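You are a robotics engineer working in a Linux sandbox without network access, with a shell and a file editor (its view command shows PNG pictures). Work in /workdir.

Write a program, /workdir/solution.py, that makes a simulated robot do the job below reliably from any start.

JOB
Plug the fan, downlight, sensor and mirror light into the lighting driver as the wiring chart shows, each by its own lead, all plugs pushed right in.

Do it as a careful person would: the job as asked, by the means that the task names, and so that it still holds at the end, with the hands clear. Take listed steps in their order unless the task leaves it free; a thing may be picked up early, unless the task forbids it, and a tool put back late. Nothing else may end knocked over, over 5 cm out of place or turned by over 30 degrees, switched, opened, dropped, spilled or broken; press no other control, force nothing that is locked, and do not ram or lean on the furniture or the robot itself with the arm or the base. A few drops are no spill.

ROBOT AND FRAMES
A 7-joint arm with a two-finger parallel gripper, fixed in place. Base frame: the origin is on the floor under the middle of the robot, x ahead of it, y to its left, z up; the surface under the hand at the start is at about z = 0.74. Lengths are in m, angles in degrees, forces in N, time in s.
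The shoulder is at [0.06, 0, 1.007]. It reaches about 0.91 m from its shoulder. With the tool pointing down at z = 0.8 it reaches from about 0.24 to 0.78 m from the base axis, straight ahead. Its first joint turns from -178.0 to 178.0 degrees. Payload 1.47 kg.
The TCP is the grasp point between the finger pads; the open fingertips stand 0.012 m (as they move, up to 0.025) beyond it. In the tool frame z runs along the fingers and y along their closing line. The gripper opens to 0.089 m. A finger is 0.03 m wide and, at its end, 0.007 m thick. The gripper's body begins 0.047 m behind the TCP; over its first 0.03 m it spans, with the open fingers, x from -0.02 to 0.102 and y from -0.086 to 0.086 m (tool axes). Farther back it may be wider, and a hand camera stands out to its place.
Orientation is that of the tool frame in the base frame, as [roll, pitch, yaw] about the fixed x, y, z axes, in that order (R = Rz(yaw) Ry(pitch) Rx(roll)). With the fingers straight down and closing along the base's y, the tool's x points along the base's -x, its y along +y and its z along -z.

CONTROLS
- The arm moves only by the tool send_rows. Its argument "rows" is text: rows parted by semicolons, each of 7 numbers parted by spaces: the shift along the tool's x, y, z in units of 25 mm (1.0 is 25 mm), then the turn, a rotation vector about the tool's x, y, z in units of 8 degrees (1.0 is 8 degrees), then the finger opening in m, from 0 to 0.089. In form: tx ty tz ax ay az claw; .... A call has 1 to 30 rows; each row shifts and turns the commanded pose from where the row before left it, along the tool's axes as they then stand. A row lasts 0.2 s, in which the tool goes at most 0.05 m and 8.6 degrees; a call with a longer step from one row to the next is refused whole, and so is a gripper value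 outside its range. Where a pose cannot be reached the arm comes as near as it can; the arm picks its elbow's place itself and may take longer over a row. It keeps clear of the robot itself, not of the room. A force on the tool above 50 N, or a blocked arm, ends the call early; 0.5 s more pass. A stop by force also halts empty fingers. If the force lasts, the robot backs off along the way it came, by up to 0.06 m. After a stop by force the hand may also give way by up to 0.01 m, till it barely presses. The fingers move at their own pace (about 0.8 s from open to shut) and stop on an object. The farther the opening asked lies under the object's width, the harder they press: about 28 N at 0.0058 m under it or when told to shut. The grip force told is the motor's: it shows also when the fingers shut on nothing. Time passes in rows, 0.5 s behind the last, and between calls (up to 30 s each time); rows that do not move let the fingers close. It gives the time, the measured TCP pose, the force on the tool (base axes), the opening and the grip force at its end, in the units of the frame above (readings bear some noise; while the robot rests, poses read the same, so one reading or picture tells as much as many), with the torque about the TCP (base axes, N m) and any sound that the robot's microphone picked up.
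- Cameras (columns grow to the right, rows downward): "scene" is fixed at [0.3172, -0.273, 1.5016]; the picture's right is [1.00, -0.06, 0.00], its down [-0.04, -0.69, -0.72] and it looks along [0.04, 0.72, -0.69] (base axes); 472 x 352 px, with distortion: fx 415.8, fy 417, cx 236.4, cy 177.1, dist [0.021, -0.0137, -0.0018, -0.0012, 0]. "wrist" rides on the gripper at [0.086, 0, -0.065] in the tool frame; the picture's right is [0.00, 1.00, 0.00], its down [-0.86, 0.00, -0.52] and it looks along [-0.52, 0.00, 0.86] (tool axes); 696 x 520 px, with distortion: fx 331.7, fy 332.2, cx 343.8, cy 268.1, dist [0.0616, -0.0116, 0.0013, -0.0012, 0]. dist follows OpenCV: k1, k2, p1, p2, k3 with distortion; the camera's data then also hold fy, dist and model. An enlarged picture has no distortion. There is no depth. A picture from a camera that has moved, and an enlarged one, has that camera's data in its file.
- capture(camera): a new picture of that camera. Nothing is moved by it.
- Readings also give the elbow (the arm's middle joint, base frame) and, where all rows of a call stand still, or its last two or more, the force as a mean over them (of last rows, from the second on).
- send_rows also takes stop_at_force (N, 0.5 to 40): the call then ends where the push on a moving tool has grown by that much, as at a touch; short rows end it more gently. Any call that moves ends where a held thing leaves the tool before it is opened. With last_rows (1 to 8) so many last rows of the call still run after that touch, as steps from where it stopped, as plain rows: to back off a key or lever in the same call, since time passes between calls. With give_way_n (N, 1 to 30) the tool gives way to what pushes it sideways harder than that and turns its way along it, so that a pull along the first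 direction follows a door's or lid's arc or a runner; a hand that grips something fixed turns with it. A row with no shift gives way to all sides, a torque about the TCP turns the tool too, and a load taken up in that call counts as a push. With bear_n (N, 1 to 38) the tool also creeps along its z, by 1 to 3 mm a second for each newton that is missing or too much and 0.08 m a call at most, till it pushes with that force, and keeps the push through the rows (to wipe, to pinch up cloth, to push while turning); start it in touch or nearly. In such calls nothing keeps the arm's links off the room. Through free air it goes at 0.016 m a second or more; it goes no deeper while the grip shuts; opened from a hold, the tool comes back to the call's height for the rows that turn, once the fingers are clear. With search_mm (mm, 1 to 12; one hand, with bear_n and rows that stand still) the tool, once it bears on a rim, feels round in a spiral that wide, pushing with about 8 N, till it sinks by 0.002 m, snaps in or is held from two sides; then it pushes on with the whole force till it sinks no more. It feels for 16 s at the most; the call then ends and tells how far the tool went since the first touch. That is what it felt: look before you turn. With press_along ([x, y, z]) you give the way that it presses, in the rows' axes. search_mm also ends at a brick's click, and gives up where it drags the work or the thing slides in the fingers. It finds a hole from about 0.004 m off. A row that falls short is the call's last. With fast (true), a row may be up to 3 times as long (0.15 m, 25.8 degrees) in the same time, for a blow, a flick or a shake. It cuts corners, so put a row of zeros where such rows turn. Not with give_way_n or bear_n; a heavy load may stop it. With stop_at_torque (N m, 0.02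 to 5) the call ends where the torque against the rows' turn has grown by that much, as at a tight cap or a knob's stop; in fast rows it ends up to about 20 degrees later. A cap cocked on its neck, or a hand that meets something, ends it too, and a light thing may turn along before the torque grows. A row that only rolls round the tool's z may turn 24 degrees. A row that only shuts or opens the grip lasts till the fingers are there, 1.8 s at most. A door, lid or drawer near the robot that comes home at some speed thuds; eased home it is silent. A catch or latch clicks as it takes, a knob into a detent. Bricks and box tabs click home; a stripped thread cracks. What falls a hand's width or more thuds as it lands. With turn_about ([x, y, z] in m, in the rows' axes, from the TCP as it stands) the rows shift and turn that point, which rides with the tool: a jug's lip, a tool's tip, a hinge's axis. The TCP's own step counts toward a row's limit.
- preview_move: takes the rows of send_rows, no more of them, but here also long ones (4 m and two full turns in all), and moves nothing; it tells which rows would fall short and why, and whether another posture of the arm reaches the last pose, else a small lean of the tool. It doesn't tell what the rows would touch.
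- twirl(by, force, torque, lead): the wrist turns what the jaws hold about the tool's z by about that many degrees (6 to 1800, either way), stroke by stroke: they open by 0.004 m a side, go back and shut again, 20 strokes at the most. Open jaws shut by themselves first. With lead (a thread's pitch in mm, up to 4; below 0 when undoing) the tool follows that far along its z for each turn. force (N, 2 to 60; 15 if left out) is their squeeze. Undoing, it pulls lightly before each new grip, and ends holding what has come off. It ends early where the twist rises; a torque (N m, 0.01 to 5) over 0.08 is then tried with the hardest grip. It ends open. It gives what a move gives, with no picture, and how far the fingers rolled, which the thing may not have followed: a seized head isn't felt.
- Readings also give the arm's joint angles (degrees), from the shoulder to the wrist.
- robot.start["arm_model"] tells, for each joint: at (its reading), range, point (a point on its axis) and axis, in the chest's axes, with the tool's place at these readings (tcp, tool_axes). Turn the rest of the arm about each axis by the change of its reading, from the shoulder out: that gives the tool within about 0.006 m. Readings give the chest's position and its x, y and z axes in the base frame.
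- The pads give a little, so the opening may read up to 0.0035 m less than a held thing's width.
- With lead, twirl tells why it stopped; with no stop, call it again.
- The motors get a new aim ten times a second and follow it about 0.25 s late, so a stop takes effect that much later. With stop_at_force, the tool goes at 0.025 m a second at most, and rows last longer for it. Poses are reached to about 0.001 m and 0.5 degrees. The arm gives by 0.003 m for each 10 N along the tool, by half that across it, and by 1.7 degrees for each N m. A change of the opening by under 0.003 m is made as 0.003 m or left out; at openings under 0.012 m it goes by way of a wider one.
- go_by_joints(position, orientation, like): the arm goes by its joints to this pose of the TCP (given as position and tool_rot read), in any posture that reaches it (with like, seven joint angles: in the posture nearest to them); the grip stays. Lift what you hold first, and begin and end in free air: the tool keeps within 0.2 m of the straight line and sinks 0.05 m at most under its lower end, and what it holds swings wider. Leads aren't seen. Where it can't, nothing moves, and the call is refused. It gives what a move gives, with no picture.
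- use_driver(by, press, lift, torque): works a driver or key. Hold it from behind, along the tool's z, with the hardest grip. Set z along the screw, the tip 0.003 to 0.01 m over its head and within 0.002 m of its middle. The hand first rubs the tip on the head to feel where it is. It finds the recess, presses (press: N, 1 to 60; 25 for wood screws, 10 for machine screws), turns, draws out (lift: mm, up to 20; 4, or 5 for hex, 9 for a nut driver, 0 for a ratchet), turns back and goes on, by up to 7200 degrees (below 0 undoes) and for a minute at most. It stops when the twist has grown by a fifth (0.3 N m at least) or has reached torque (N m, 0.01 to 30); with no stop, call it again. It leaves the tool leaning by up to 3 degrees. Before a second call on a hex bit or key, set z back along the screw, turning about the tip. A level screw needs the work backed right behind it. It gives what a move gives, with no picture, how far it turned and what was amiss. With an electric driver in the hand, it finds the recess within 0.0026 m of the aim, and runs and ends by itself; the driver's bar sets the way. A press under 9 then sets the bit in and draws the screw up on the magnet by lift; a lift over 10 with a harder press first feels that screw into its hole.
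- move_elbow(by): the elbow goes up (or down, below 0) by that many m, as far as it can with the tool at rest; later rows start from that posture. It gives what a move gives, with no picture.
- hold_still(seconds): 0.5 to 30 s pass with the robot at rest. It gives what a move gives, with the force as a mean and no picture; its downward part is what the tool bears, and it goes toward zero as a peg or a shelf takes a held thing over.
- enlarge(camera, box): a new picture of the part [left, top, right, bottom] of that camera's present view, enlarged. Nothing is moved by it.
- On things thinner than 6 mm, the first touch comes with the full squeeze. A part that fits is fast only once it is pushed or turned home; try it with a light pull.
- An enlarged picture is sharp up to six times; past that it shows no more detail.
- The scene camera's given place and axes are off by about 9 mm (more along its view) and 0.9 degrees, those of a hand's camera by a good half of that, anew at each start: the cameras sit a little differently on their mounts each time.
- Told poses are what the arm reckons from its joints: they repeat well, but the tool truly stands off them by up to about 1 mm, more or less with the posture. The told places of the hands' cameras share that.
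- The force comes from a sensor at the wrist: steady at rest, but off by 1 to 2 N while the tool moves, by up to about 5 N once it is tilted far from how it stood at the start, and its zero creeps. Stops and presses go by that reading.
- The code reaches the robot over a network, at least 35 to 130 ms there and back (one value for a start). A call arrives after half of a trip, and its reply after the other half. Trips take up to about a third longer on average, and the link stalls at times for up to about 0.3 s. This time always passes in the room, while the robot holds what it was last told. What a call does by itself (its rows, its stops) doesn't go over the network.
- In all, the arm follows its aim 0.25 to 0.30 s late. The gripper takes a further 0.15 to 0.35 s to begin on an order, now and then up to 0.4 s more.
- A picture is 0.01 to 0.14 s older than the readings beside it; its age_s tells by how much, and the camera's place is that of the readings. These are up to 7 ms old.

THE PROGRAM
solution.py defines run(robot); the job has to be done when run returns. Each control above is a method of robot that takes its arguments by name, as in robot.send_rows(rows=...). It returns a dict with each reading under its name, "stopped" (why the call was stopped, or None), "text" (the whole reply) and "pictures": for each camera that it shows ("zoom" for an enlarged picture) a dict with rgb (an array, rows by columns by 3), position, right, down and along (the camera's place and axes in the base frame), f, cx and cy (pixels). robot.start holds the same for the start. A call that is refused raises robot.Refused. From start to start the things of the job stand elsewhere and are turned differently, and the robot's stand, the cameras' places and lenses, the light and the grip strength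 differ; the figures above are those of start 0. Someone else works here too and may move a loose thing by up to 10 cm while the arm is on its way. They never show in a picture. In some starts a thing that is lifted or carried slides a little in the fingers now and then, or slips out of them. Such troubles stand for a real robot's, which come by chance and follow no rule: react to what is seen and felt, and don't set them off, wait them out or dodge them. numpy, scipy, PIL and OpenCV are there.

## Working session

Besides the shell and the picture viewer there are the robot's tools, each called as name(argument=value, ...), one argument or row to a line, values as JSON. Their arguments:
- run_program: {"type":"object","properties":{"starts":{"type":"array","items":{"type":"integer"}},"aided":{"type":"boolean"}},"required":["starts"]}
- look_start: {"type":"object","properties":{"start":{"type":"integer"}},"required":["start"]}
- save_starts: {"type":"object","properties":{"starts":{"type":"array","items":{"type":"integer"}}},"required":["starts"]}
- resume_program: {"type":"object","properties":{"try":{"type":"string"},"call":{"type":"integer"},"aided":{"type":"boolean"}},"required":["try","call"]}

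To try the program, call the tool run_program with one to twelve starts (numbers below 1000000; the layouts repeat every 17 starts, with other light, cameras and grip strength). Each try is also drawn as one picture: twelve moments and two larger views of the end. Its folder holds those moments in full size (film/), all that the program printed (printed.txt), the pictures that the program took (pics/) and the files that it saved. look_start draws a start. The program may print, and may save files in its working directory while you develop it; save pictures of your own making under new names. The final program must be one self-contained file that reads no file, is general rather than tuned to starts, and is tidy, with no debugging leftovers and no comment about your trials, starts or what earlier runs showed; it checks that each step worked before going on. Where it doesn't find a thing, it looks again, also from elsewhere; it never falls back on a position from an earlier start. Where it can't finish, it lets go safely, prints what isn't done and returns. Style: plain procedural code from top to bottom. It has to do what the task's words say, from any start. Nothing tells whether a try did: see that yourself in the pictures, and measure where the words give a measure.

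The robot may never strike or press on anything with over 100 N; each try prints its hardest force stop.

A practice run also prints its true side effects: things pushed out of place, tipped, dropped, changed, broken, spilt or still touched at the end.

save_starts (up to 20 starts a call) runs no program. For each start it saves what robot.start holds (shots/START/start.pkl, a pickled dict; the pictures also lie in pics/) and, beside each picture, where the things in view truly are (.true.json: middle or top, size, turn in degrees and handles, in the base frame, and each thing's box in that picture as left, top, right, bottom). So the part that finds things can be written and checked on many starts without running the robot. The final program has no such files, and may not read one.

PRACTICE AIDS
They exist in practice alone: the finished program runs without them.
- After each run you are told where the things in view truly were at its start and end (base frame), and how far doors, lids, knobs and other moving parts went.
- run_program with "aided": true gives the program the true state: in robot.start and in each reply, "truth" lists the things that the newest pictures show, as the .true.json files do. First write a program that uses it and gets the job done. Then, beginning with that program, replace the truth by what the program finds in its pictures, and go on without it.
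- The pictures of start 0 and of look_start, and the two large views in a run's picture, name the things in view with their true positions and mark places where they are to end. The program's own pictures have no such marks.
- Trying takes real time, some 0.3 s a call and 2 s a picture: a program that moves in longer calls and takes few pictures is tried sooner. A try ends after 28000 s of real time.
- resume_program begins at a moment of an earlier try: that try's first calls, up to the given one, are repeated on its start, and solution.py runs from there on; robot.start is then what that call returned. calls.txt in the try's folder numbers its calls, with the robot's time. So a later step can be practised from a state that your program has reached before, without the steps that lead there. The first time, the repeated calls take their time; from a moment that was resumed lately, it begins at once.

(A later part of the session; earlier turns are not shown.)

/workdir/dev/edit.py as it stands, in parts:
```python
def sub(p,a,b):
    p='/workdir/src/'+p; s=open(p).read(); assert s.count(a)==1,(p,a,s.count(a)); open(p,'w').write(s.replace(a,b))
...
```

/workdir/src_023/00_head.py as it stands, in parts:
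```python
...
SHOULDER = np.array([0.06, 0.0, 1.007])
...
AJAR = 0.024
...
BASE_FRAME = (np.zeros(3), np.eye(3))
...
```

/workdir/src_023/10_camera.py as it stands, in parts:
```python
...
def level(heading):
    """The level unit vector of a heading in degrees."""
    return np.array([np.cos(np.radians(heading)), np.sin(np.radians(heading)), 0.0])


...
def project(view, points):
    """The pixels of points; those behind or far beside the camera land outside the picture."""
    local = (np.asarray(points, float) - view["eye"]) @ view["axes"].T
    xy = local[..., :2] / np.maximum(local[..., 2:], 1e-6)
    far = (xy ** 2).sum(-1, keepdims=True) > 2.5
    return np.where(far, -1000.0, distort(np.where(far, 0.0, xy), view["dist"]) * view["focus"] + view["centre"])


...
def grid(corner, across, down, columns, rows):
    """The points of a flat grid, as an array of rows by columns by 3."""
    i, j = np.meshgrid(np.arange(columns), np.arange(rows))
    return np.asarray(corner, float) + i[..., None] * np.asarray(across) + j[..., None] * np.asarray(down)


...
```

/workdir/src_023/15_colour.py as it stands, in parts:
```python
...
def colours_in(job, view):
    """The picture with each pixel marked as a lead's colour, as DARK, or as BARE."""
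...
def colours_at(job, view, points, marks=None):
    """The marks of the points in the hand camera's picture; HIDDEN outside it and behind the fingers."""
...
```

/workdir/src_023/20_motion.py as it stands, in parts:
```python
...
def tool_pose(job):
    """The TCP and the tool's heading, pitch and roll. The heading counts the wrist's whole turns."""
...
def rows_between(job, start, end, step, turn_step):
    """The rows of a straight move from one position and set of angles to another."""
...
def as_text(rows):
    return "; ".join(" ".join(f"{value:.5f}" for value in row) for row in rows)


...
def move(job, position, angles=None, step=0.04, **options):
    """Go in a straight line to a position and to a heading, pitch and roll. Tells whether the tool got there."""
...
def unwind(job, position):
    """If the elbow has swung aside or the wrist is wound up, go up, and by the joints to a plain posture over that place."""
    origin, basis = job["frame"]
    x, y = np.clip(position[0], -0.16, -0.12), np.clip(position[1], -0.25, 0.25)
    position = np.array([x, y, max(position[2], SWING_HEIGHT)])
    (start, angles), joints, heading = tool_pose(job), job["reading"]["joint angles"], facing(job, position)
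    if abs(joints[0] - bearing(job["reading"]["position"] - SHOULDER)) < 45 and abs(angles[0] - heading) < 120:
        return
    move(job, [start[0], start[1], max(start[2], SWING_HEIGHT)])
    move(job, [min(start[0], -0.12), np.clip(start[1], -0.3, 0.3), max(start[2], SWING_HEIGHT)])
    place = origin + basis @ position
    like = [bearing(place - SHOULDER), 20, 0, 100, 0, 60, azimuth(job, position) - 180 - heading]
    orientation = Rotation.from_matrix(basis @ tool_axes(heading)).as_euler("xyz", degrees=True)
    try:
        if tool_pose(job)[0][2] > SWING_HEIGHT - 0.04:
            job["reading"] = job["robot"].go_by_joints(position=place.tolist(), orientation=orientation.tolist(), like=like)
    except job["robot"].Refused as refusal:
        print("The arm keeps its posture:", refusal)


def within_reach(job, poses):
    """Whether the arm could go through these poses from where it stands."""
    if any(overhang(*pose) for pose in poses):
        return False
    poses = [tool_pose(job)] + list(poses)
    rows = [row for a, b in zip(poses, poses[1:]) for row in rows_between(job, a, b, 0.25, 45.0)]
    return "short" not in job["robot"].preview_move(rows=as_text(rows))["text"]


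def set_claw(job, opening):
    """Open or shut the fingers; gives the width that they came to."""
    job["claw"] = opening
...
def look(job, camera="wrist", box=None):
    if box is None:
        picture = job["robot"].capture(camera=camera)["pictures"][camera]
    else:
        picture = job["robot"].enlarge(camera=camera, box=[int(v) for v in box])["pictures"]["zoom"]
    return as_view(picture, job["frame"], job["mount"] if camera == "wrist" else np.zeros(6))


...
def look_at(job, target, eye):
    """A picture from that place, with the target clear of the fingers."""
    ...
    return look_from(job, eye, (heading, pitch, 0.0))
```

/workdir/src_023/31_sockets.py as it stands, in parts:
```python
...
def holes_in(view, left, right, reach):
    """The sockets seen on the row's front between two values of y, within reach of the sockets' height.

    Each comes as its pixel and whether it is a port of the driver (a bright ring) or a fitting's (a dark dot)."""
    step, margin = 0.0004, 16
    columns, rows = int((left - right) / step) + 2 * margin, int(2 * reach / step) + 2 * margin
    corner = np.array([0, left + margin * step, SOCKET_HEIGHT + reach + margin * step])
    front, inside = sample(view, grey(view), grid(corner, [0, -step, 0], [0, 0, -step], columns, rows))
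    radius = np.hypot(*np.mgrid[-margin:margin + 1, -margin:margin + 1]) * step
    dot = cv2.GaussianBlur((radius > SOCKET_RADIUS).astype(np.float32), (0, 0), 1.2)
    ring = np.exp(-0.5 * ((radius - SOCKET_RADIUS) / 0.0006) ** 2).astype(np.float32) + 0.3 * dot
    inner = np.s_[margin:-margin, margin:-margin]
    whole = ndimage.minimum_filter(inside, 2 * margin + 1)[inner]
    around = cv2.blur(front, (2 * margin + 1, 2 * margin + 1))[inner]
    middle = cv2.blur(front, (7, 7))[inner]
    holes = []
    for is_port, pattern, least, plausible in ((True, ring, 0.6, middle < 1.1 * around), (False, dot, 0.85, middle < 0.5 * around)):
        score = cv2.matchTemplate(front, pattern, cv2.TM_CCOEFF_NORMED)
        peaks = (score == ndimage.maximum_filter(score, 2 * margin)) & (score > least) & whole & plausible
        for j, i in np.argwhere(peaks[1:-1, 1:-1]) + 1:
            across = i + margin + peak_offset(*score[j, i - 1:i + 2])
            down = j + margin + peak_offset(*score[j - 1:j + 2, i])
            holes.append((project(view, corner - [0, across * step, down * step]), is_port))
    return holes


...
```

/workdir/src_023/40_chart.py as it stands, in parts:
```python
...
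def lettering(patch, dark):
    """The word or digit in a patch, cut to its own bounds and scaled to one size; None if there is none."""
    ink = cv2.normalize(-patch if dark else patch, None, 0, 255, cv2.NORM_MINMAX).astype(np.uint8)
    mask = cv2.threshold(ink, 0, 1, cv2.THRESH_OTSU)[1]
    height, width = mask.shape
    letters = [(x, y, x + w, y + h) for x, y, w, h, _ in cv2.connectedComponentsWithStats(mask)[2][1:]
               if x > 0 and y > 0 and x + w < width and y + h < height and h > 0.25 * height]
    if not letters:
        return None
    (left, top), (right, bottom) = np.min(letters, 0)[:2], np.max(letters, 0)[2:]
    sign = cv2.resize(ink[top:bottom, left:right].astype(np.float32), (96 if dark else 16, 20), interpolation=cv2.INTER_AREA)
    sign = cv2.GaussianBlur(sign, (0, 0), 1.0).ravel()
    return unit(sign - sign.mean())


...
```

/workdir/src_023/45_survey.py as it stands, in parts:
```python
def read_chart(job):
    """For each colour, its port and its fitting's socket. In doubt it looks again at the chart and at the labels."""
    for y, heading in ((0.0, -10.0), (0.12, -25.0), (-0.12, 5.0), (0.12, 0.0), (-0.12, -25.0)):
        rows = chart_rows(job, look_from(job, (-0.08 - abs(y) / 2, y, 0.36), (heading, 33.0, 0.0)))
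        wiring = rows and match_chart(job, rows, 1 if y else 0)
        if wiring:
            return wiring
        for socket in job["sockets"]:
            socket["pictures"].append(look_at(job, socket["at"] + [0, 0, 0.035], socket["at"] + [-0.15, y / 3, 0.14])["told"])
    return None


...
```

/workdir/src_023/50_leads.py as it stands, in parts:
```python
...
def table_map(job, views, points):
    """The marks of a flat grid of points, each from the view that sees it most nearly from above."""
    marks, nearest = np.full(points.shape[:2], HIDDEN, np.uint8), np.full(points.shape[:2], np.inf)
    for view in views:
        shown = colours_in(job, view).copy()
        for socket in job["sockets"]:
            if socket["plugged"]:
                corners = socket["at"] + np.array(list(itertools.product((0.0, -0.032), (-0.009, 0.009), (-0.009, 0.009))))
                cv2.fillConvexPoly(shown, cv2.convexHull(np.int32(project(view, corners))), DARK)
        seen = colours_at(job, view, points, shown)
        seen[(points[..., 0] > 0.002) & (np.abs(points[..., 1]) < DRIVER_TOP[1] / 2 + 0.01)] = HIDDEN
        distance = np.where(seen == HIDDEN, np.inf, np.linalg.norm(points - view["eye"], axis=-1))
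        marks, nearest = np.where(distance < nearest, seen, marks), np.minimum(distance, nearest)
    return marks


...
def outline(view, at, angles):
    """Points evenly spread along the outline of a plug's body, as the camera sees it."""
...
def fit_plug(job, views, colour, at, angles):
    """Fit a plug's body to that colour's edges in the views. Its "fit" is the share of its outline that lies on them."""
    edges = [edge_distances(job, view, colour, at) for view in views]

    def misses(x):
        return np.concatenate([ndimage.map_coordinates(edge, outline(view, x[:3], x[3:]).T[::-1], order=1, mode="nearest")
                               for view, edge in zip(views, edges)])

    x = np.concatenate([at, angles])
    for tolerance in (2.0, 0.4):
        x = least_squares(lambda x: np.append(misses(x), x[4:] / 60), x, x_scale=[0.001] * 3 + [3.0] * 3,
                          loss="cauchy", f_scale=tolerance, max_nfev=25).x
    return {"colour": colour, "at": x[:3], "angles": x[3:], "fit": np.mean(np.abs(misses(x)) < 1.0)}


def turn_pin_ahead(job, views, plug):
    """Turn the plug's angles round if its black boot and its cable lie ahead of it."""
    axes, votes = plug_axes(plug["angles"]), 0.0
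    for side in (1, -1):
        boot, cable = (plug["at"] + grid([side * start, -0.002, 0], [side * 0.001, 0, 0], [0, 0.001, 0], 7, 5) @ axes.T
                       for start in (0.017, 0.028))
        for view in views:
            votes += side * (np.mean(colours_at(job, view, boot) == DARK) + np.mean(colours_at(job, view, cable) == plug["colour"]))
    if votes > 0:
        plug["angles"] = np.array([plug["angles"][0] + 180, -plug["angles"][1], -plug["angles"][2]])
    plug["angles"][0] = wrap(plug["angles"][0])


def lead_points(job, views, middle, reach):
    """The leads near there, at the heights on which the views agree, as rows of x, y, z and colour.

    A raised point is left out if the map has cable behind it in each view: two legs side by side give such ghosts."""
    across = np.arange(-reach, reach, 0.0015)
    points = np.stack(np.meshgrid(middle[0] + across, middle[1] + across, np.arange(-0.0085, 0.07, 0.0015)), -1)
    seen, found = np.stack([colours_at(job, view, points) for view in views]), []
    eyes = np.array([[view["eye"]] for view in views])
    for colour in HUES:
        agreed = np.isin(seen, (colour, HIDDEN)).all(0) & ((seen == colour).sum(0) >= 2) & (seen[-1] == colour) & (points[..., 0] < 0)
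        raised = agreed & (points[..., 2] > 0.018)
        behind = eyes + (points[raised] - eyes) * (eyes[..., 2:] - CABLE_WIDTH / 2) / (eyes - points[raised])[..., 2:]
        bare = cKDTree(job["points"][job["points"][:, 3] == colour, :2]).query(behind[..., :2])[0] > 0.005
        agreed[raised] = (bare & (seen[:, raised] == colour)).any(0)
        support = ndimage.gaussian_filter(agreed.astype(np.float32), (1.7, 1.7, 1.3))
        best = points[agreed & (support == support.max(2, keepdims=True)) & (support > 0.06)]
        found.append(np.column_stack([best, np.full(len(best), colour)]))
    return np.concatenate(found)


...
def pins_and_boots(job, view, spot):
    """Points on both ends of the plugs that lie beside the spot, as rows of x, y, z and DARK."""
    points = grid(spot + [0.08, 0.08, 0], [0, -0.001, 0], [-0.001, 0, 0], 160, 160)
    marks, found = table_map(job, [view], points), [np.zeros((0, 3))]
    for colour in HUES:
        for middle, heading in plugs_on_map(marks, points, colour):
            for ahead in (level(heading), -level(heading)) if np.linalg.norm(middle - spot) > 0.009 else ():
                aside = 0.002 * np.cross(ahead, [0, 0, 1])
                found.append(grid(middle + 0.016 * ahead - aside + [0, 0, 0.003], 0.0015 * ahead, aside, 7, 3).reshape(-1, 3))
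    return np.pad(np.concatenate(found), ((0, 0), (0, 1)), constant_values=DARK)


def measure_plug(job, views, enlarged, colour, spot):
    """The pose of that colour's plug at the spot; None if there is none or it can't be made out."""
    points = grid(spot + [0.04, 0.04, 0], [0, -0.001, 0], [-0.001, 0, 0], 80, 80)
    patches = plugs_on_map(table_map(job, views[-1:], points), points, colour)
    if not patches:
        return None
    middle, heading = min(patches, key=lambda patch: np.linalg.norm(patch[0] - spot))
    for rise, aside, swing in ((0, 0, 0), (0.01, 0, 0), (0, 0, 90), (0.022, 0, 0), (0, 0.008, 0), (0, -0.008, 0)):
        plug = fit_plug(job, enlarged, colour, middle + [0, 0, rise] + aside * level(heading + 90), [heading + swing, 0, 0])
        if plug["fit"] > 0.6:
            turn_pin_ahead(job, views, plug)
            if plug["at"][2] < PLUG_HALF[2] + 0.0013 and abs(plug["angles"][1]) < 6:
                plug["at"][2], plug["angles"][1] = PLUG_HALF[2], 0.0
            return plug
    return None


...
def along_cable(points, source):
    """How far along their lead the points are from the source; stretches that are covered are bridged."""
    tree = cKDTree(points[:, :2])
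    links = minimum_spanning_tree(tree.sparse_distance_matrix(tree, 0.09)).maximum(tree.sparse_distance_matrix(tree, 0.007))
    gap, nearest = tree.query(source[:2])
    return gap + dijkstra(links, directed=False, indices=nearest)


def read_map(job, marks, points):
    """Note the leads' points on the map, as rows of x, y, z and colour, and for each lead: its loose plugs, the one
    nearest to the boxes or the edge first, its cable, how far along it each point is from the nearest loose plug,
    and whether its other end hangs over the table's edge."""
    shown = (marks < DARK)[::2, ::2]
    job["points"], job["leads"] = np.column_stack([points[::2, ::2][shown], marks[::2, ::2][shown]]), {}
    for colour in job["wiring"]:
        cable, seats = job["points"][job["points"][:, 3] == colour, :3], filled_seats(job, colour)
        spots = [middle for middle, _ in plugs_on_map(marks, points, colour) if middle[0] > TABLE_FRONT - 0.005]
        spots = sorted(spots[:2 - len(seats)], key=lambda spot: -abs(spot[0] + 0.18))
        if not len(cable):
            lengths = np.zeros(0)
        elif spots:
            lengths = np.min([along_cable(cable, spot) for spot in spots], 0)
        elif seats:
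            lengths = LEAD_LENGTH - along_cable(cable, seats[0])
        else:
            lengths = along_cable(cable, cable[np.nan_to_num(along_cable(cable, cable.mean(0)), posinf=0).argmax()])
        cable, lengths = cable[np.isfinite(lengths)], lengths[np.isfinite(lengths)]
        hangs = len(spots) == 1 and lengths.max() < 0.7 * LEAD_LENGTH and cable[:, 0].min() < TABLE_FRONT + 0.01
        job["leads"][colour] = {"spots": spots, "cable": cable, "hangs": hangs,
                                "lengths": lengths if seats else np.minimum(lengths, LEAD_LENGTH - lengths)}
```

```bash
cd /workdir && ls runs/023_start116/film | head -20; grep -n "MOVE" -B3 -A3 runs/023_start116/log.txt runs/023_start34/log.txt runs/020_start26/log.txt | cut -c1-230
```

```text
00_0s.png
01_38s.png
02_81s.png
03_124s.png
04_179s.png
05_252s.png
06_407s.png
07_574s.png
08_758s.png
09_892s.png
10_1044s.png
11_1202s.png
runs/023_start116/log.txt-29-map 5 t 371 in 4
runs/023_start116/log.txt-30-   lay out [ -94.2 -338.6    2. ] [250.3 250.7] tu=-360 le=0 ro=0 ba=0 op=24 fl=-2 be=4 to=0.0919 from 91 to [-250.  400.] -60
runs/023_start116/log.txt-31-   grip True short 1.7 width 0.0036
runs/023_start116/log.txt:32:   MOVE [-231, 367, 119] [-150, 0, 0] got [-222, 353, 142] [-150, 0, 0] F [0, 1, 0] 0.0036 J [120, 26, -29, 101, 14, 57, 11] : the arm was blocked (arm near the robot's body); the 
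runs/023_start116/log.txt-33-   held 0.0036
runs/023_start116/log.txt-34-map 6 t 478 in 4
runs/023_start116/log.txt-35-   lay out [-224.9  359.5    3.5] [250.5 250.5] tu=0 le=0 ro=0 ba=0 op=24 fl=-2 be=5.5 to=0 from 297 to [-190.  400.] -75
--
runs/023_start34/log.txt-29-map 5 t 385 in 4
runs/023_start34/log.txt-30-   lay out [ -56.7 -385.3    2. ] [250. 251.] tu=-360 le=0 ro=0 ba=0 op=24 fl=-2 be=4 to=0.0277 from 108 to [-250.  380.] -60
runs/023_start34/log.txt-31-   grip True short 2.1 width 0.0036
runs/023_start34/log.txt:32:   MOVE [-250, 380, 39] [-150, 0, 0] got [-247, 376, 47] [-150, 0, 0] F [0, 0, 0] 0.004 J [113, 33, -16, 104, 12, 44, 16] : the arm was blocked (arm near the robot's body); the 
runs/023_start34/log.txt-33-   held 0.004
runs/023_start34/log.txt-34-map 6 t 500 in 4
runs/023_start34/log.txt-35-   lay out [-253.   377.4    2. ] [250.5 250.5] tu=0 le=0 ro=0 ba=0 op=24 fl=-2 be=4 to=0 from 302 to [-190.  400.] -75
--
runs/020_start26/log.txt-34-   held 0.0035
runs/020_start26/log.txt-35-map 7 t 580 in 4
runs/020_start26/log.txt-36-   lay out [-253.2  440.     3.3] [220. 281.] tu=-360 le=0 ro=0 ba=0 op=24 fl=-2 be=5.3 to=0 from 218 to [-230.  360.] -60
runs/020_start26/log.txt:37:   MOVE [-253, 440, 98] [-232, 0, 0] got [-253, 440, 146] [-232, 0, 0] F [1, -1, -2] 0.0245 J [110, 43, -7, 68, 5, 69, 109] stopped in row 2: the arm was blocked (arm near th 
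runs/020_start26/log.txt-38-map 8 t 616 in 4
runs/020_start26/log.txt-39-   lay out [-256.8  442.4    4.1] [221.7 279.3] tu=-360 le=0 ro=0 ba=0 op=16 fl=-2 be=6 to=0.39 from 221 to [-230.  380.] -60
runs/020_start26/log.txt-40-   grip True short 2.3 width 0.0032
```

View /workdir/runs/023_start116/film.png

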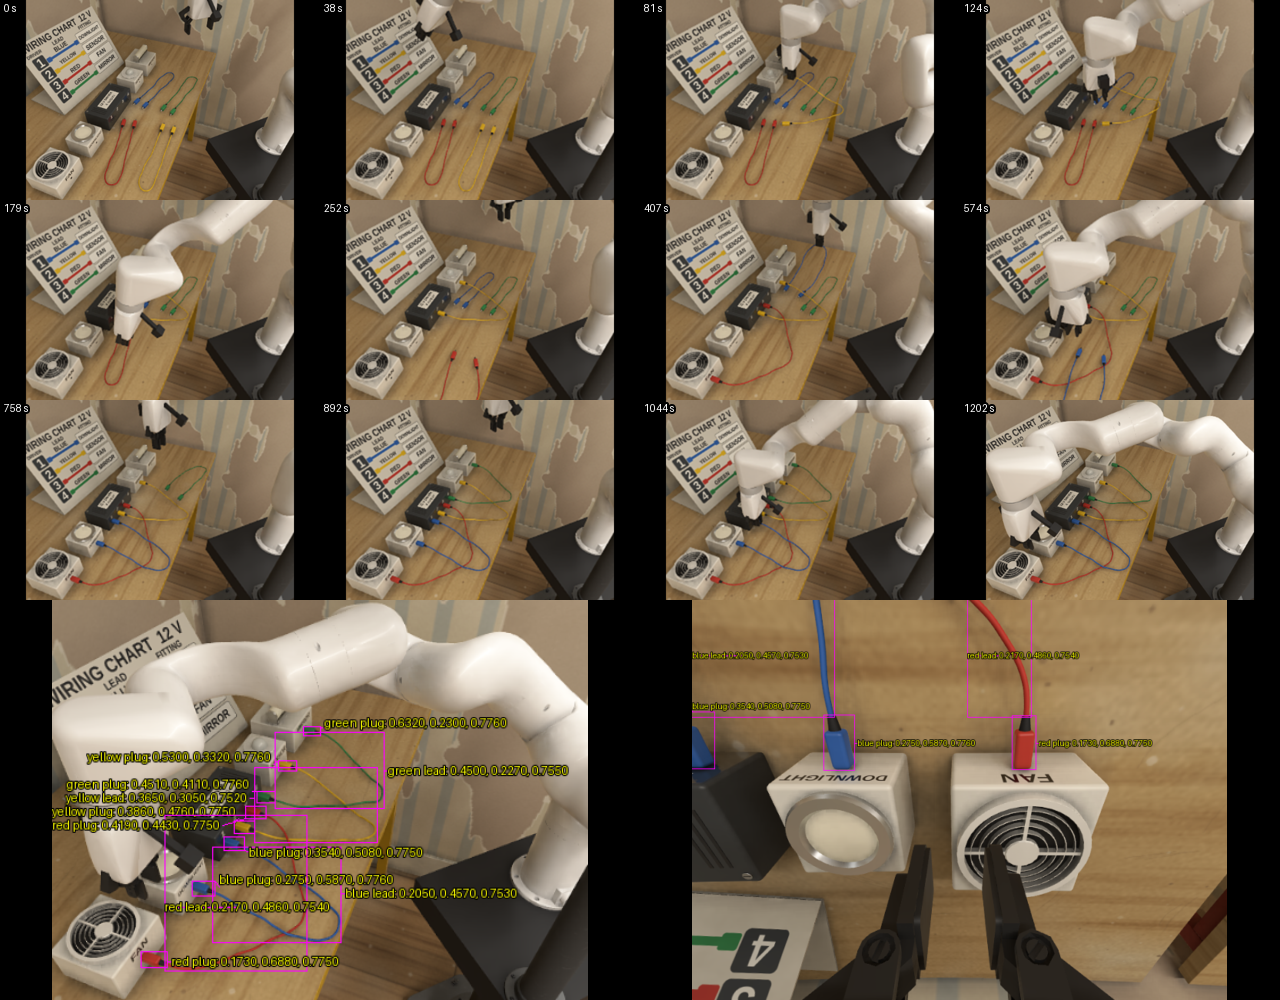

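```bash
cd /workdir && cat > dev/probe_block.py <<'E'
def run(robot):
    np.set_printoptions(precision=3,suppress=True,linewidth=200)
    job = {"robot": robot, "reading": robot.start, "heard": "", "claw": AJAR, "frame": BASE_FRAME, "mount": np.zeros(6)}
    for z,r in ((1.0,0.56),(0.88,0.56)):
        for b in (70,85,95,100,105,110,115,120,125,130,140):
            p=SHOULDER+level(b)*r; p[2]=z
            pose=(p,(b-160,0,0))
            rows=rows_between(job,tool_pose(job),pose,0.25,45.0)
            pv=robot.preview_move(rows=as_text(rows))["text"]
            ok=move(job,*pose,step=0.02)
            rd=job['reading']
            print(z,b,ok,np.round(rd['joint angles']),np.array(rd['elbow']),rd['stopped'],'| PV',pv[:200] if 'short' in pv else '')
            if not ok: 
                print(rd['text'][:600]); look(job,'scene'); break
        move(job,[*(SHOULDER+level(90)*r)[:2],1.0],(-70,0,0))
def say_move(*a): pass
E
python3 - <<'E'
import glob
parts=[open(f).read() for f in ['src/00_head.py','src/10_camera.py','src/20_motion.py','dev/probe_block.py']]
open('solution.py','w').write('\n\n'.join(parts))
E
python3 -m py_compile solution.py && echo ok
```

```text
ok
```

run_program(
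  starts=[34],
  aided=true,
)

```text
start 34: the program ran to its end; ended at 50 s after 46 calls; force stops 0; side effects: none; picture: runs/024_start34/film.png
truly, at the start (base frame, m): blue lead middle [0.559, 0.226, 0.743]; blue plug middle [0.434, 0.294, 0.747], turned 177.0 degrees; blue plug middle [0.454, 0.333, 0.747], turned 139.0 degrees; yellow lead middle [0.211, 0.477, 0.743]; yellow plug middle [0.24, 0.332, 0.747], turned 179.0 degrees; yellow plug middle [0.282, 0.347, 0.747], turned 30.0 degrees; red lead middle [0.235, 0.563, 0.744]; red plug middle [0.328, 0.456, 0.747], turned -19.0 degrees; red plug middle [0.362, 0.483, 0.747], turned 146.0 degrees; green lead middle [0.507, 0.123, 0.743]; green plug middle [0.382, 0.202, 0.747], turned -71.0 degrees; green plug middle [0.411, 0.235, 0.747], turned -122.0 degrees
truly, at the end (base frame, m): blue lead middle [0.559, 0.226, 0.743]; blue plug middle [0.434, 0.294, 0.747], turned 177.0 degrees; blue plug middle [0.454, 0.333, 0.747], turned 139.0 degrees; yellow lead middle [0.211, 0.477, 0.743]; yellow plug middle [0.24, 0.332, 0.747], turned 179.0 degrees; yellow plug middle [0.282, 0.347, 0.747], turned 30.0 degrees; red lead middle [0.235, 0.563, 0.744]; red plug middle [0.328, 0.456, 0.747], turned -19.0 degrees; red plug middle [0.362, 0.483, 0.747], turned 146.0 degrees; green lead middle [0.507, 0.123, 0.743]; green plug middle [0.382, 0.202, 0.747], turned -71.0 degrees; green plug middle [0.411, 0.235, 0.747], turned -122.0 degrees
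1.0 70 True [101.  20. -37.  90.  12.  74. -28.] [0.064 0.143 1.268] None | PV 
1.0 85 True [112.  19. -32.  90.  10.  74. -27.] [0.036 0.138 1.27 ] None | PV 
1.0 95 True [116.  18. -25.  90.   8.  74. -25.] [0.02  0.132 1.271] None | PV 
1.0 100 True [119.  18. -22.  91.   7.  73. -24.] [0.013 0.127 1.272] None | PV 
1.0 105 True [124.  18. -22.  90.   7.  73. -24.] [0.001 0.124 1.271] None | PV 
1.0 110 True [122.  17. -14.  91.   4.  73. -23.] [0.001 0.12  1.273] None | PV 
1.0 115 True [107.  17.   9.  90.  -3.  73. -18.] [0.012 0.126 1.273] None | PV 
1.0 120 True [ 99.  18.  24.  90.  -8.  74. -15.] [0.016 0.131 1.271] None | PV 
1.0 125 True [ 92.  20.  40.  90. -14.  74. -11.] [0.022 0.139 1.267] None | PV 
1.0 130 True [ 88.  24.  53.  90. -20.  76.  -7.] [0.025 0.151 1.261] None | PV 
1.0 140 True [ 88.  33.  70.  89. -32.  80.   0.] [0.017 0.178 1.242] None | PV 
0.88 70 True [ 27.  32.  51. 102. -29.  60.  -2.] [0.206 0.12  1.237] None | PV 
0.88 85 True [ 39.  34.  55. 101. -32.  62.   1.] [0.18  0.154 1.231] None | PV 
0.88 95 True [ 48.  35.  57. 101. -33.  62.   2.] [0.156 0.173 1.23 ] None | PV 
0.88 100 True [ 52.  37.  59. 101. -35.  63.   3.] [0.146 0.183 1.225] None | PV 
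0.88 105 True [ 56.  37.  60. 101. -36.  63.   3.] [0.133 0.189 1.225] None | PV 
0.88 110 True [ 61.  38.  60. 101. -36.  64.   3.] [0.117 0.197 1.223] None | PV 
0.88 115 True [ 65.  38.  61. 101. -37.  64.   4.] [0.102 0.201 1.223] None | PV 
0.88 120 True [ 69.  39.  63. 101. -39.  65.   5.] [0.088 0.207 1.219] None | PV 
0.88 125 True [ 74.  40.  63. 100. -39.  65.   5.] [0.07  0.212 1.216] None | PV 
0.88 130 True [ 79.  40.  64. 100. -40.  65.   5.] [0.054 0.212 1.215] None | PV 
0.88 140 True [ 88.  41.  65. 100. -41.  66.   6.] [0.019 0.21  1.214] None | PV
```

```bash
cd /workdir && cat > src/00_head.py <<'E'
"""Wire four fittings to the lighting driver, each by the lead that the wiring chart names.

The robot measures the sockets and reads the chart. Then, over and over, it maps the table and does one thing for one
lead: it plugs in one of its plugs, or lays the lead or a plug out where it can be gripped. Last it checks each plug.

Most of the work is done in the row's frame: its origin is on the table under the middle of the driver's front,
x points into the sockets, y to the left along the row of boxes, and z up. A plug is held from above with its pin
along the tool's -x, so that the hand camera looks over it at the socket. Lengths are in m, angles in degrees.
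"""
import itertools

import cv2
import numpy as np
from scipy import ndimage
from scipy.optimize import least_squares, linear_sum_assignment
from scipy.sparse.csgraph import dijkstra, minimum_spanning_tree
from scipy.spatial import cKDTree
from scipy.spatial.transform import Rotation

# The robot.
BASE_FRAME = (np.zeros(3), np.eye(3))
SHOULDER = np.array([0.06, 0.0, 1.007])
FINGERS_DOWN = np.diag([-1.0, 1.0, -1.0])
FINGERTIP = 0.025                       # beyond the TCP, with the fingers nearly shut
FINGER_WIDTH, FINGER_END = 0.030, 0.007
AJAR = 0.024                            # the opening that passes over a plug
# The hand as blocks, each from some height over the fingertips on: that height, its least and greatest tool x,
# and how far it stands out beyond a finger's pad.
HAND = ((0.0, -0.015, 0.015, 0.007), (0.016, -0.015, 0.015, 0.014), (0.043, -0.017, 0.017, 0.021),
        (0.051, -0.019, 0.019, 0.027), (0.057, -0.020, 0.020, 0.033), (0.062, -0.020, 0.020, 0.043),
        (0.066, -0.020, 0.020, 0.051), (0.071, -0.022, 0.103, 0.040), (0.095, -0.040, 0.103, 0.051))

# The bench and the parts.
TABLE_Z = 0.74
TABLE_FRONT, TABLE_END = -0.264, 0.60   # x of the front edge and y of either end, in the row's frame
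BOX_HEIGHT = 0.070
DRIVER_TOP, DRIVER_LABEL = (0.095, 0.185), (0.041, 0.100)
SOCKET_HEIGHT, SOCKET_RADIUS = 0.036, 0.0036
PLUG_HALF = np.array([0.015, 0.007, 0.007])
PLUG_ROUNDING = 0.003
PIN_LENGTH = 0.010
CABLE_WIDTH = 0.004
LEAD_LENGTH = 0.535                     # between the middles of its plugs

# How the robot works.
CARRY_HEIGHT, TRAVEL_HEIGHT, SWING_HEIGHT = 0.10, 0.15, 0.25
TOUCH_FORCE, SNAG_FORCE, PUSH_FORCE = 4, 6, 24
MOST_STRAIN = 55                        # degrees of the wrist's turn that the elbow may have to make up for
MOST_STEPS = 40
# Where the hand camera stands to measure the sockets: x, y, z, and the tool's heading and pitch.
SOCKET_VIEWS = ((-0.09, 0.36, 0.19, -55, 0), (-0.16, 0.28, 0.15, 10, 25), (-0.14, 0.22, 0.18, 30, 5),
                (-0.16, 0.12, 0.15, 0, 25), (-0.16, -0.02, 0.15, -10, 25), (-0.09, 0.0, 0.19, -65, 0),
                (-0.16, -0.15, 0.15, -20, 25), (-0.16, -0.28, 0.15, -25, 25), (-0.10, -0.22, 0.19, -70, 0))

# What a pixel shows. A lead's hue is log(red / green) and log(blue / green), less those of the table.
BLUE, YELLOW, RED, GREEN, DARK, BARE, HIDDEN, WANTED = range(8)
NAMES = {BLUE: "blue", YELLOW: "yellow", RED: "red", GREEN: "green"}
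HUES = {BLUE: (-0.63, 0.85), YELLOW: (0.03, -0.92), RED: (0.87, 0.14), GREEN: (-0.85, -0.17)}
DIMMEST = {BLUE: 0.30, YELLOW: 0.55, RED: 0.42, GREEN: 0.27}        # anything dimmer is its glow or its reflection
E
cat > dev/final.py <<'E'
"""src/*.py without the logging lines -> solution.py"""
import glob,re,ast
out=[]
for f in sorted(glob.glob('/workdir/src/*.py')):
    lines=[l for l in open(f).read().strip('\n').split('\n') if not re.match(r'\s*(say|note|say_move)\(',l) and not l.rstrip().endswith('# dev')]
    out.append('\n'.join(lines).strip('\n'))
text='\n\n\n'.join(out)+'\n'
tree=ast.parse(text)
open('/workdir/solution.py','w').write(text)
defined={n.name for n in tree.body if isinstance(n,ast.FunctionDef)}|{t.id for n in tree.body if isinstance(n,ast.Assign) for tt in n.targets for t in ast.walk(tt) if isinstance(t,ast.Name)}|{(a.asname or a.name) for n in tree.body if isinstance(n,(ast.Import,ast.ImportFrom)) for a in n.names}
used={n.id for n in ast.walk(tree) if isinstance(n,ast.Name) and isinstance(n.ctx,ast.Load)}
print('unused globals',defined-used)
import builtins
for fn in tree.body:
    if isinstance(fn,ast.FunctionDef):
        st={n.id for n in ast.walk(fn) if isinstance(n,ast.Name) and isinstance(n.ctx,ast.Store)}|{a.arg for n in ast.walk(fn) if isinstance(n,ast.arguments) for a in n.args+([n.kwarg] if n.kwarg else [])}|{n.name for n in ast.walk(fn) if isinstance(n,(ast.FunctionDef,ast.ExceptHandler)) and n is not fn and n.name}
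        ld={n.id for n in ast.walk(fn) if isinstance(n,ast.Name) and isinstance(n.ctx,ast.Load)}
        if st-ld-{'_'}: print(fn.name,'unused',st-ld-{'_'})
        if ld-st-defined-set(dir(builtins)): print(fn.name,'UNDEFINED',ld-st-defined-set(dir(builtins)))
        if st&defined: print(fn.name,'shadows',st&defined)
print(len(text.split('\n')),'lines;',sum(len(l)>120 for l in text.split('\n')),'over 120')
E
python3 dev/final.py; awk 'length>120 && !/^ *(say|note)\(/ {print FILENAME":"FNR": "length}' src/*.py | awk -F: '{print $1}' | uniq -c
```

```text
unused globals {'run'}
holes_in shadows {'around'}
measure_plug shadows {'rise'}
1328 lines; 46 over 120
      2 src/20_motion.py
      1 src/31_sockets.py
      1 src/40_chart.py
      1 src/45_survey.py
      8 src/50_leads.py
     18 src/60_grasp.py
      7 src/70_act.py
      5 src/80_plan.py
      3 src/90_run.py
```

```bash
cd /workdir && cat dev/edit.py && python3 - <<'E'
exec(open('dev/edit.py').read())
f='src/20_motion.py'
sub(f,'''    """If the elbow has swung aside or the wrist is wound up, go up, and by the joints to a plain posture over that place."""''',
'''    """If the elbow has swung aside or the wrist is wound up, go by the joints to a plain posture over that place."""''')
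sub(f,'''    try:
        if tool_pose(job)[0][2] > SWING_HEIGHT - 0.04:
            job["reading"] = job["robot"].go_by_joints(position=place.tolist(), orientation=orientation.tolist(), like=like)
    except job["robot"].Refused as refusal:
        print("The arm keeps its posture:", refusal)
''','''    if tool_pose(job)[0][2] > SWING_HEIGHT - 0.04:
        try:
            job["reading"] = job["robot"].go_by_joints(position=place.tolist(), orientation=orientation.tolist(),
                                                       like=like)
        except job["robot"].Refused as refusal:
            print("The arm keeps its posture:", refusal)
''')
sub(f,'''    return "short" not in job["robot"].preview_move(rows=as_text(rows))["text"]
''','''    try:
        return "short" not in job["robot"].preview_move(rows=as_text(rows))["text"]
    except job["robot"].Refused:
        return False
''')
f='src/31_sockets.py'
sub(f,'''    around = cv2.blur(front, (2 * margin + 1, 2 * margin + 1))[inner]
    middle = cv2.blur(front, (7, 7))[inner]
    holes = []
    for is_port, pattern, least, plausible in ((True, ring, 0.6, middle < 1.1 * around), (False, dot, 0.85, middle < 0.5 * around)):
        score = cv2.matchTemplate(front, pattern, cv2.TM_CCOEFF_NORMED)
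        peaks = (score == ndimage.maximum_filter(score, 2 * margin)) & (score > least) & whole & plausible
''','''    surround = cv2.blur(front, (2 * margin + 1, 2 * margin + 1))[inner]
    middle = cv2.blur(front, (7, 7))[inner]
    holes = []
    for is_port, pattern, least, palest in ((True, ring, 0.6, 1.1), (False, dot, 0.85, 0.5)):
        score = cv2.matchTemplate(front, pattern, cv2.TM_CCOEFF_NORMED)
        peaks = (score == ndimage.maximum_filter(score, 2 * margin)) & (score > least)
        peaks &= whole & (middle < palest * surround)
''')
f='src/40_chart.py'
sub(f,'''    sign = cv2.resize(ink[top:bottom, left:right].astype(np.float32), (96 if dark else 16, 20), interpolation=cv2.INTER_AREA)
''','''    size = (96 if dark else 16, 20)
    sign = cv2.resize(ink[top:bottom, left:right].astype(np.float32), size, interpolation=cv2.INTER_AREA)
''')
sub(f,'''            socket["pictures"].append(look_at(job, socket["at"] + [0, 0, 0.035], socket["at"] + [-0.15, y / 3, 0.14])["told"])
''','''            view = look_at(job, socket["at"] + [0, 0, 0.035], socket["at"] + [-0.15, y / 3, 0.14])
            socket["pictures"].append(view["told"])
''') if False else None
E
awk 'length>120 && !/^ *(say|note)\(/ {print FILENAME":"FNR": "$0}' src/[2-4]*.py
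```

```text
def sub(p,a,b):
    p='/workdir/src/'+p; s=open(p).read(); assert s.count(a)==1,(p,a,s.count(a)); open(p,'w').write(s.replace(a,b))
def cut(p,start,end,new):
    p='/workdir/src/'+p; s=open(p).read(); i=s.index(start); j=s.index(end,i+1) if end else len(s); open(p,'w').write(s[:i]+new+s[j:])
src/20_motion.py:75:     """If the elbow has swung aside or the wrist is wound up, go up, and by the joints to a plain posture over that place."""
src/20_motion.py:89:             job["reading"] = job["robot"].go_by_joints(position=place.tolist(), orientation=orientation.tolist(), like=like)
src/31_sockets.py:21:     for is_port, pattern, least, plausible in ((True, ring, 0.6, middle < 1.1 * around), (False, dot, 0.85, middle < 0.5 * around)):
src/40_chart.py:13:     sign = cv2.resize(ink[top:bottom, left:right].astype(np.float32), (96 if dark else 16, 20), interpolation=cv2.INTER_AREA)
src/45_survey.py:9:             socket["pictures"].append(look_at(job, socket["at"] + [0, 0, 0.035], socket["at"] + [-0.15, y / 3, 0.14])["told"])Traceback (most recent call last):
  File "<stdin>", line 3, in <module>
  File "<string>", line 2, in sub
FileNotFoundError: [Errno 2] No such file or directory: '/workdir/src/src/20_motion.py'
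```

```bash
cd /workdir && python3 - <<'E'
exec(open('dev/edit.py').read())
f='20_motion.py'
sub(f,'''    """If the elbow has swung aside or the wrist is wound up, go up, and by the joints to a plain posture over that place."""''',
'''    """If the elbow has swung aside or the wrist is wound up, go by the joints to a plain posture over that place."""''')
sub(f,'''    try:
        if tool_pose(job)[0][2] > SWING_HEIGHT - 0.04:
            job["reading"] = job["robot"].go_by_joints(position=place.tolist(), orientation=orientation.tolist(), like=like)
    except job["robot"].Refused as refusal:
        print("The arm keeps its posture:", refusal)
''','''    if tool_pose(job)[0][2] > SWING_HEIGHT - 0.04:
        try:
            job["reading"] = job["robot"].go_by_joints(position=place.tolist(), orientation=orientation.tolist(),
                                                       like=like)
        except job["robot"].Refused as refusal:
            print("The arm keeps its posture:", refusal)
''')
sub(f,'''    return "short" not in job["robot"].preview_move(rows=as_text(rows))["text"]
''','''    try:
        return "short" not in job["robot"].preview_move(rows=as_text(rows))["text"]
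    except job["robot"].Refused:
        return False
''')
f='31_sockets.py'
sub(f,'''    around = cv2.blur(front, (2 * margin + 1, 2 * margin + 1))[inner]
    middle = cv2.blur(front, (7, 7))[inner]
    holes = []
    for is_port, pattern, least, plausible in ((True, ring, 0.6, middle < 1.1 * around), (False, dot, 0.85, middle < 0.5 * around)):
        score = cv2.matchTemplate(front, pattern, cv2.TM_CCOEFF_NORMED)
        peaks = (score == ndimage.maximum_filter(score, 2 * margin)) & (score > least) & whole & plausible
''','''    surround = cv2.blur(front, (2 * margin + 1, 2 * margin + 1))[inner]
    middle = cv2.blur(front, (7, 7))[inner]
    holes = []
    for is_port, pattern, least, palest in ((True, ring, 0.6, 1.1), (False, dot, 0.85, 0.5)):
        score = cv2.matchTemplate(front, pattern, cv2.TM_CCOEFF_NORMED)
        peaks = (score == ndimage.maximum_filter(score, 2 * margin)) & (score > least)
        peaks &= whole & (middle < palest * surround)
''')
f='40_chart.py'
sub(f,'''    sign = cv2.resize(ink[top:bottom, left:right].astype(np.float32), (96 if dark else 16, 20), interpolation=cv2.INTER_AREA)
''','''    size = (96 if dark else 16, 20)
    sign = cv2.resize(ink[top:bottom, left:right].astype(np.float32), size, interpolation=cv2.INTER_AREA)
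''')
f='45_survey.py'
sub(f,'''            socket["pictures"].append(look_at(job, socket["at"] + [0, 0, 0.035], socket["at"] + [-0.15, y / 3, 0.14])["told"])
''','''            view = look_at(job, socket["at"] + [0, 0, 0.035], socket["at"] + [-0.15, y / 3, 0.14])
            socket["pictures"].append(view["told"])
''')

f='50_leads.py'
sub(f,'''    marks, nearest = np.full(points.shape[:2], HIDDEN, np.uint8), np.full(points.shape[:2], np.inf)
    for view in views:
        shown = colours_in(job, view).copy()
        for socket in job["sockets"]:
            if socket["plugged"]:
                corners = socket["at"] + np.array(list(itertools.product((0.0, -0.032), (-0.009, 0.009), (-0.009, 0.009))))
                cv2.fillConvexPoly(shown, cv2.convexHull(np.int32(project(view, corners))), DARK)
''','''    marks, nearest = np.full(points.shape[:2], HIDDEN, np.uint8), np.full(points.shape[:2], np.inf)
    plug_corners = np.array(list(itertools.product((0.0, -0.032), (-0.009, 0.009), (-0.009, 0.009))))
    for view in views:
        shown = colours_in(job, view).copy()
        for socket in job["sockets"]:
            if socket["plugged"]:
                cv2.fillConvexPoly(shown, cv2.convexHull(np.int32(project(view, socket["at"] + plug_corners))), DARK)
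''')
sub(f,'''    """Fit a plug's body to that colour's edges in the views. Its "fit" is the share of its outline that lies on them."""''',
'''    """Fit a plug's body to that colour's edges in the views. Its "fit" is the share of its outline on them."""''')
sub(f,'''        return np.concatenate([ndimage.map_coordinates(edge, outline(view, x[:3], x[3:]).T[::-1], order=1, mode="nearest")
                               for view, edge in zip(views, edges)])
''','''        outlines = [outline(view, x[:3], x[3:]) for view in views]
        return np.concatenate([ndimage.map_coordinates(edge, pixels.T[::-1], order=1, mode="nearest")
                               for edge, pixels in zip(edges, outlines)])
''')
sub(f,'''            votes += side * (np.mean(colours_at(job, view, boot) == DARK) + np.mean(colours_at(job, view, cable) == plug["colour"]))
''','''            votes += side * np.mean(colours_at(job, view, boot) == DARK)
            votes += side * np.mean(colours_at(job, view, cable) == plug["colour"])
''')
sub(f,'''        agreed = np.isin(seen, (colour, HIDDEN)).all(0) & ((seen == colour).sum(0) >= 2) & (seen[-1] == colour) & (points[..., 0] < 0)
''','''        agreed = np.isin(seen, (colour, HIDDEN)).all(0) & ((seen == colour).sum(0) >= 2)
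        agreed &= (seen[-1] == colour) & (points[..., 0] < 0)
''')
sub(f,'''        behind = eyes + (points[raised] - eyes) * (eyes[..., 2:] - CABLE_WIDTH / 2) / (eyes - points[raised])[..., 2:]
''','''        behind = eyes + (points[raised] - eyes) * (eyes[..., 2:] - CABLE_WIDTH / 2) / (eyes - points[raised])[..., 2:]
''')
sub(f,'''    for rise, aside, swing in ((0, 0, 0), (0.01, 0, 0), (0, 0, 90), (0.022, 0, 0), (0, 0.008, 0), (0, -0.008, 0)):
        plug = fit_plug(job, enlarged, colour, middle + [0, 0, rise] + aside * level(heading + 90), [heading + swing, 0, 0])
''','''    for up, aside, swing in ((0, 0, 0), (0.01, 0, 0), (0, 0, 90), (0.022, 0, 0), (0, 0.008, 0), (0, -0.008, 0)):
        guess = middle + [0, 0, up] + aside * level(heading + 90)
        plug = fit_plug(job, enlarged, colour, guess, [heading + swing, 0, 0])
''')
sub(f,'''            for ahead in (level(heading), -level(heading)) if np.linalg.norm(middle - spot) > 0.009 else ():
                aside = 0.002 * np.cross(ahead, [0, 0, 1])
                found.append(grid(middle + 0.016 * ahead - aside + [0, 0, 0.003], 0.0015 * ahead, aside, 7, 3).reshape(-1, 3))
''','''            if np.linalg.norm(middle - spot) > 0.009:
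                for ahead in (level(heading), -level(heading)):
                    aside = 0.002 * np.cross(ahead, [0, 0, 1])
                    corner = middle + 0.016 * ahead - aside + [0, 0, 0.003]
                    found.append(grid(corner, 0.0015 * ahead, aside, 7, 3).reshape(-1, 3))
''')
sub(f,'''    links = minimum_spanning_tree(tree.sparse_distance_matrix(tree, 0.09)).maximum(tree.sparse_distance_matrix(tree, 0.007))
''','''    bridges = minimum_spanning_tree(tree.sparse_distance_matrix(tree, 0.09))
    links = bridges.maximum(tree.sparse_distance_matrix(tree, 0.007))
''')
sub(f,'''            lengths = along_cable(cable, cable[np.nan_to_num(along_cable(cable, cable.mean(0)), posinf=0).argmax()])
''','''            far_end = cable[np.nan_to_num(along_cable(cable, cable.mean(0)), posinf=0).argmax()]
            lengths = along_cable(cable, far_end)
''')
E
awk 'length>120 && !/^ *(say|note)\(/ {print FILENAME":"FNR": "$0}' src/[2-5]*.py
```

```text
(no output)
```

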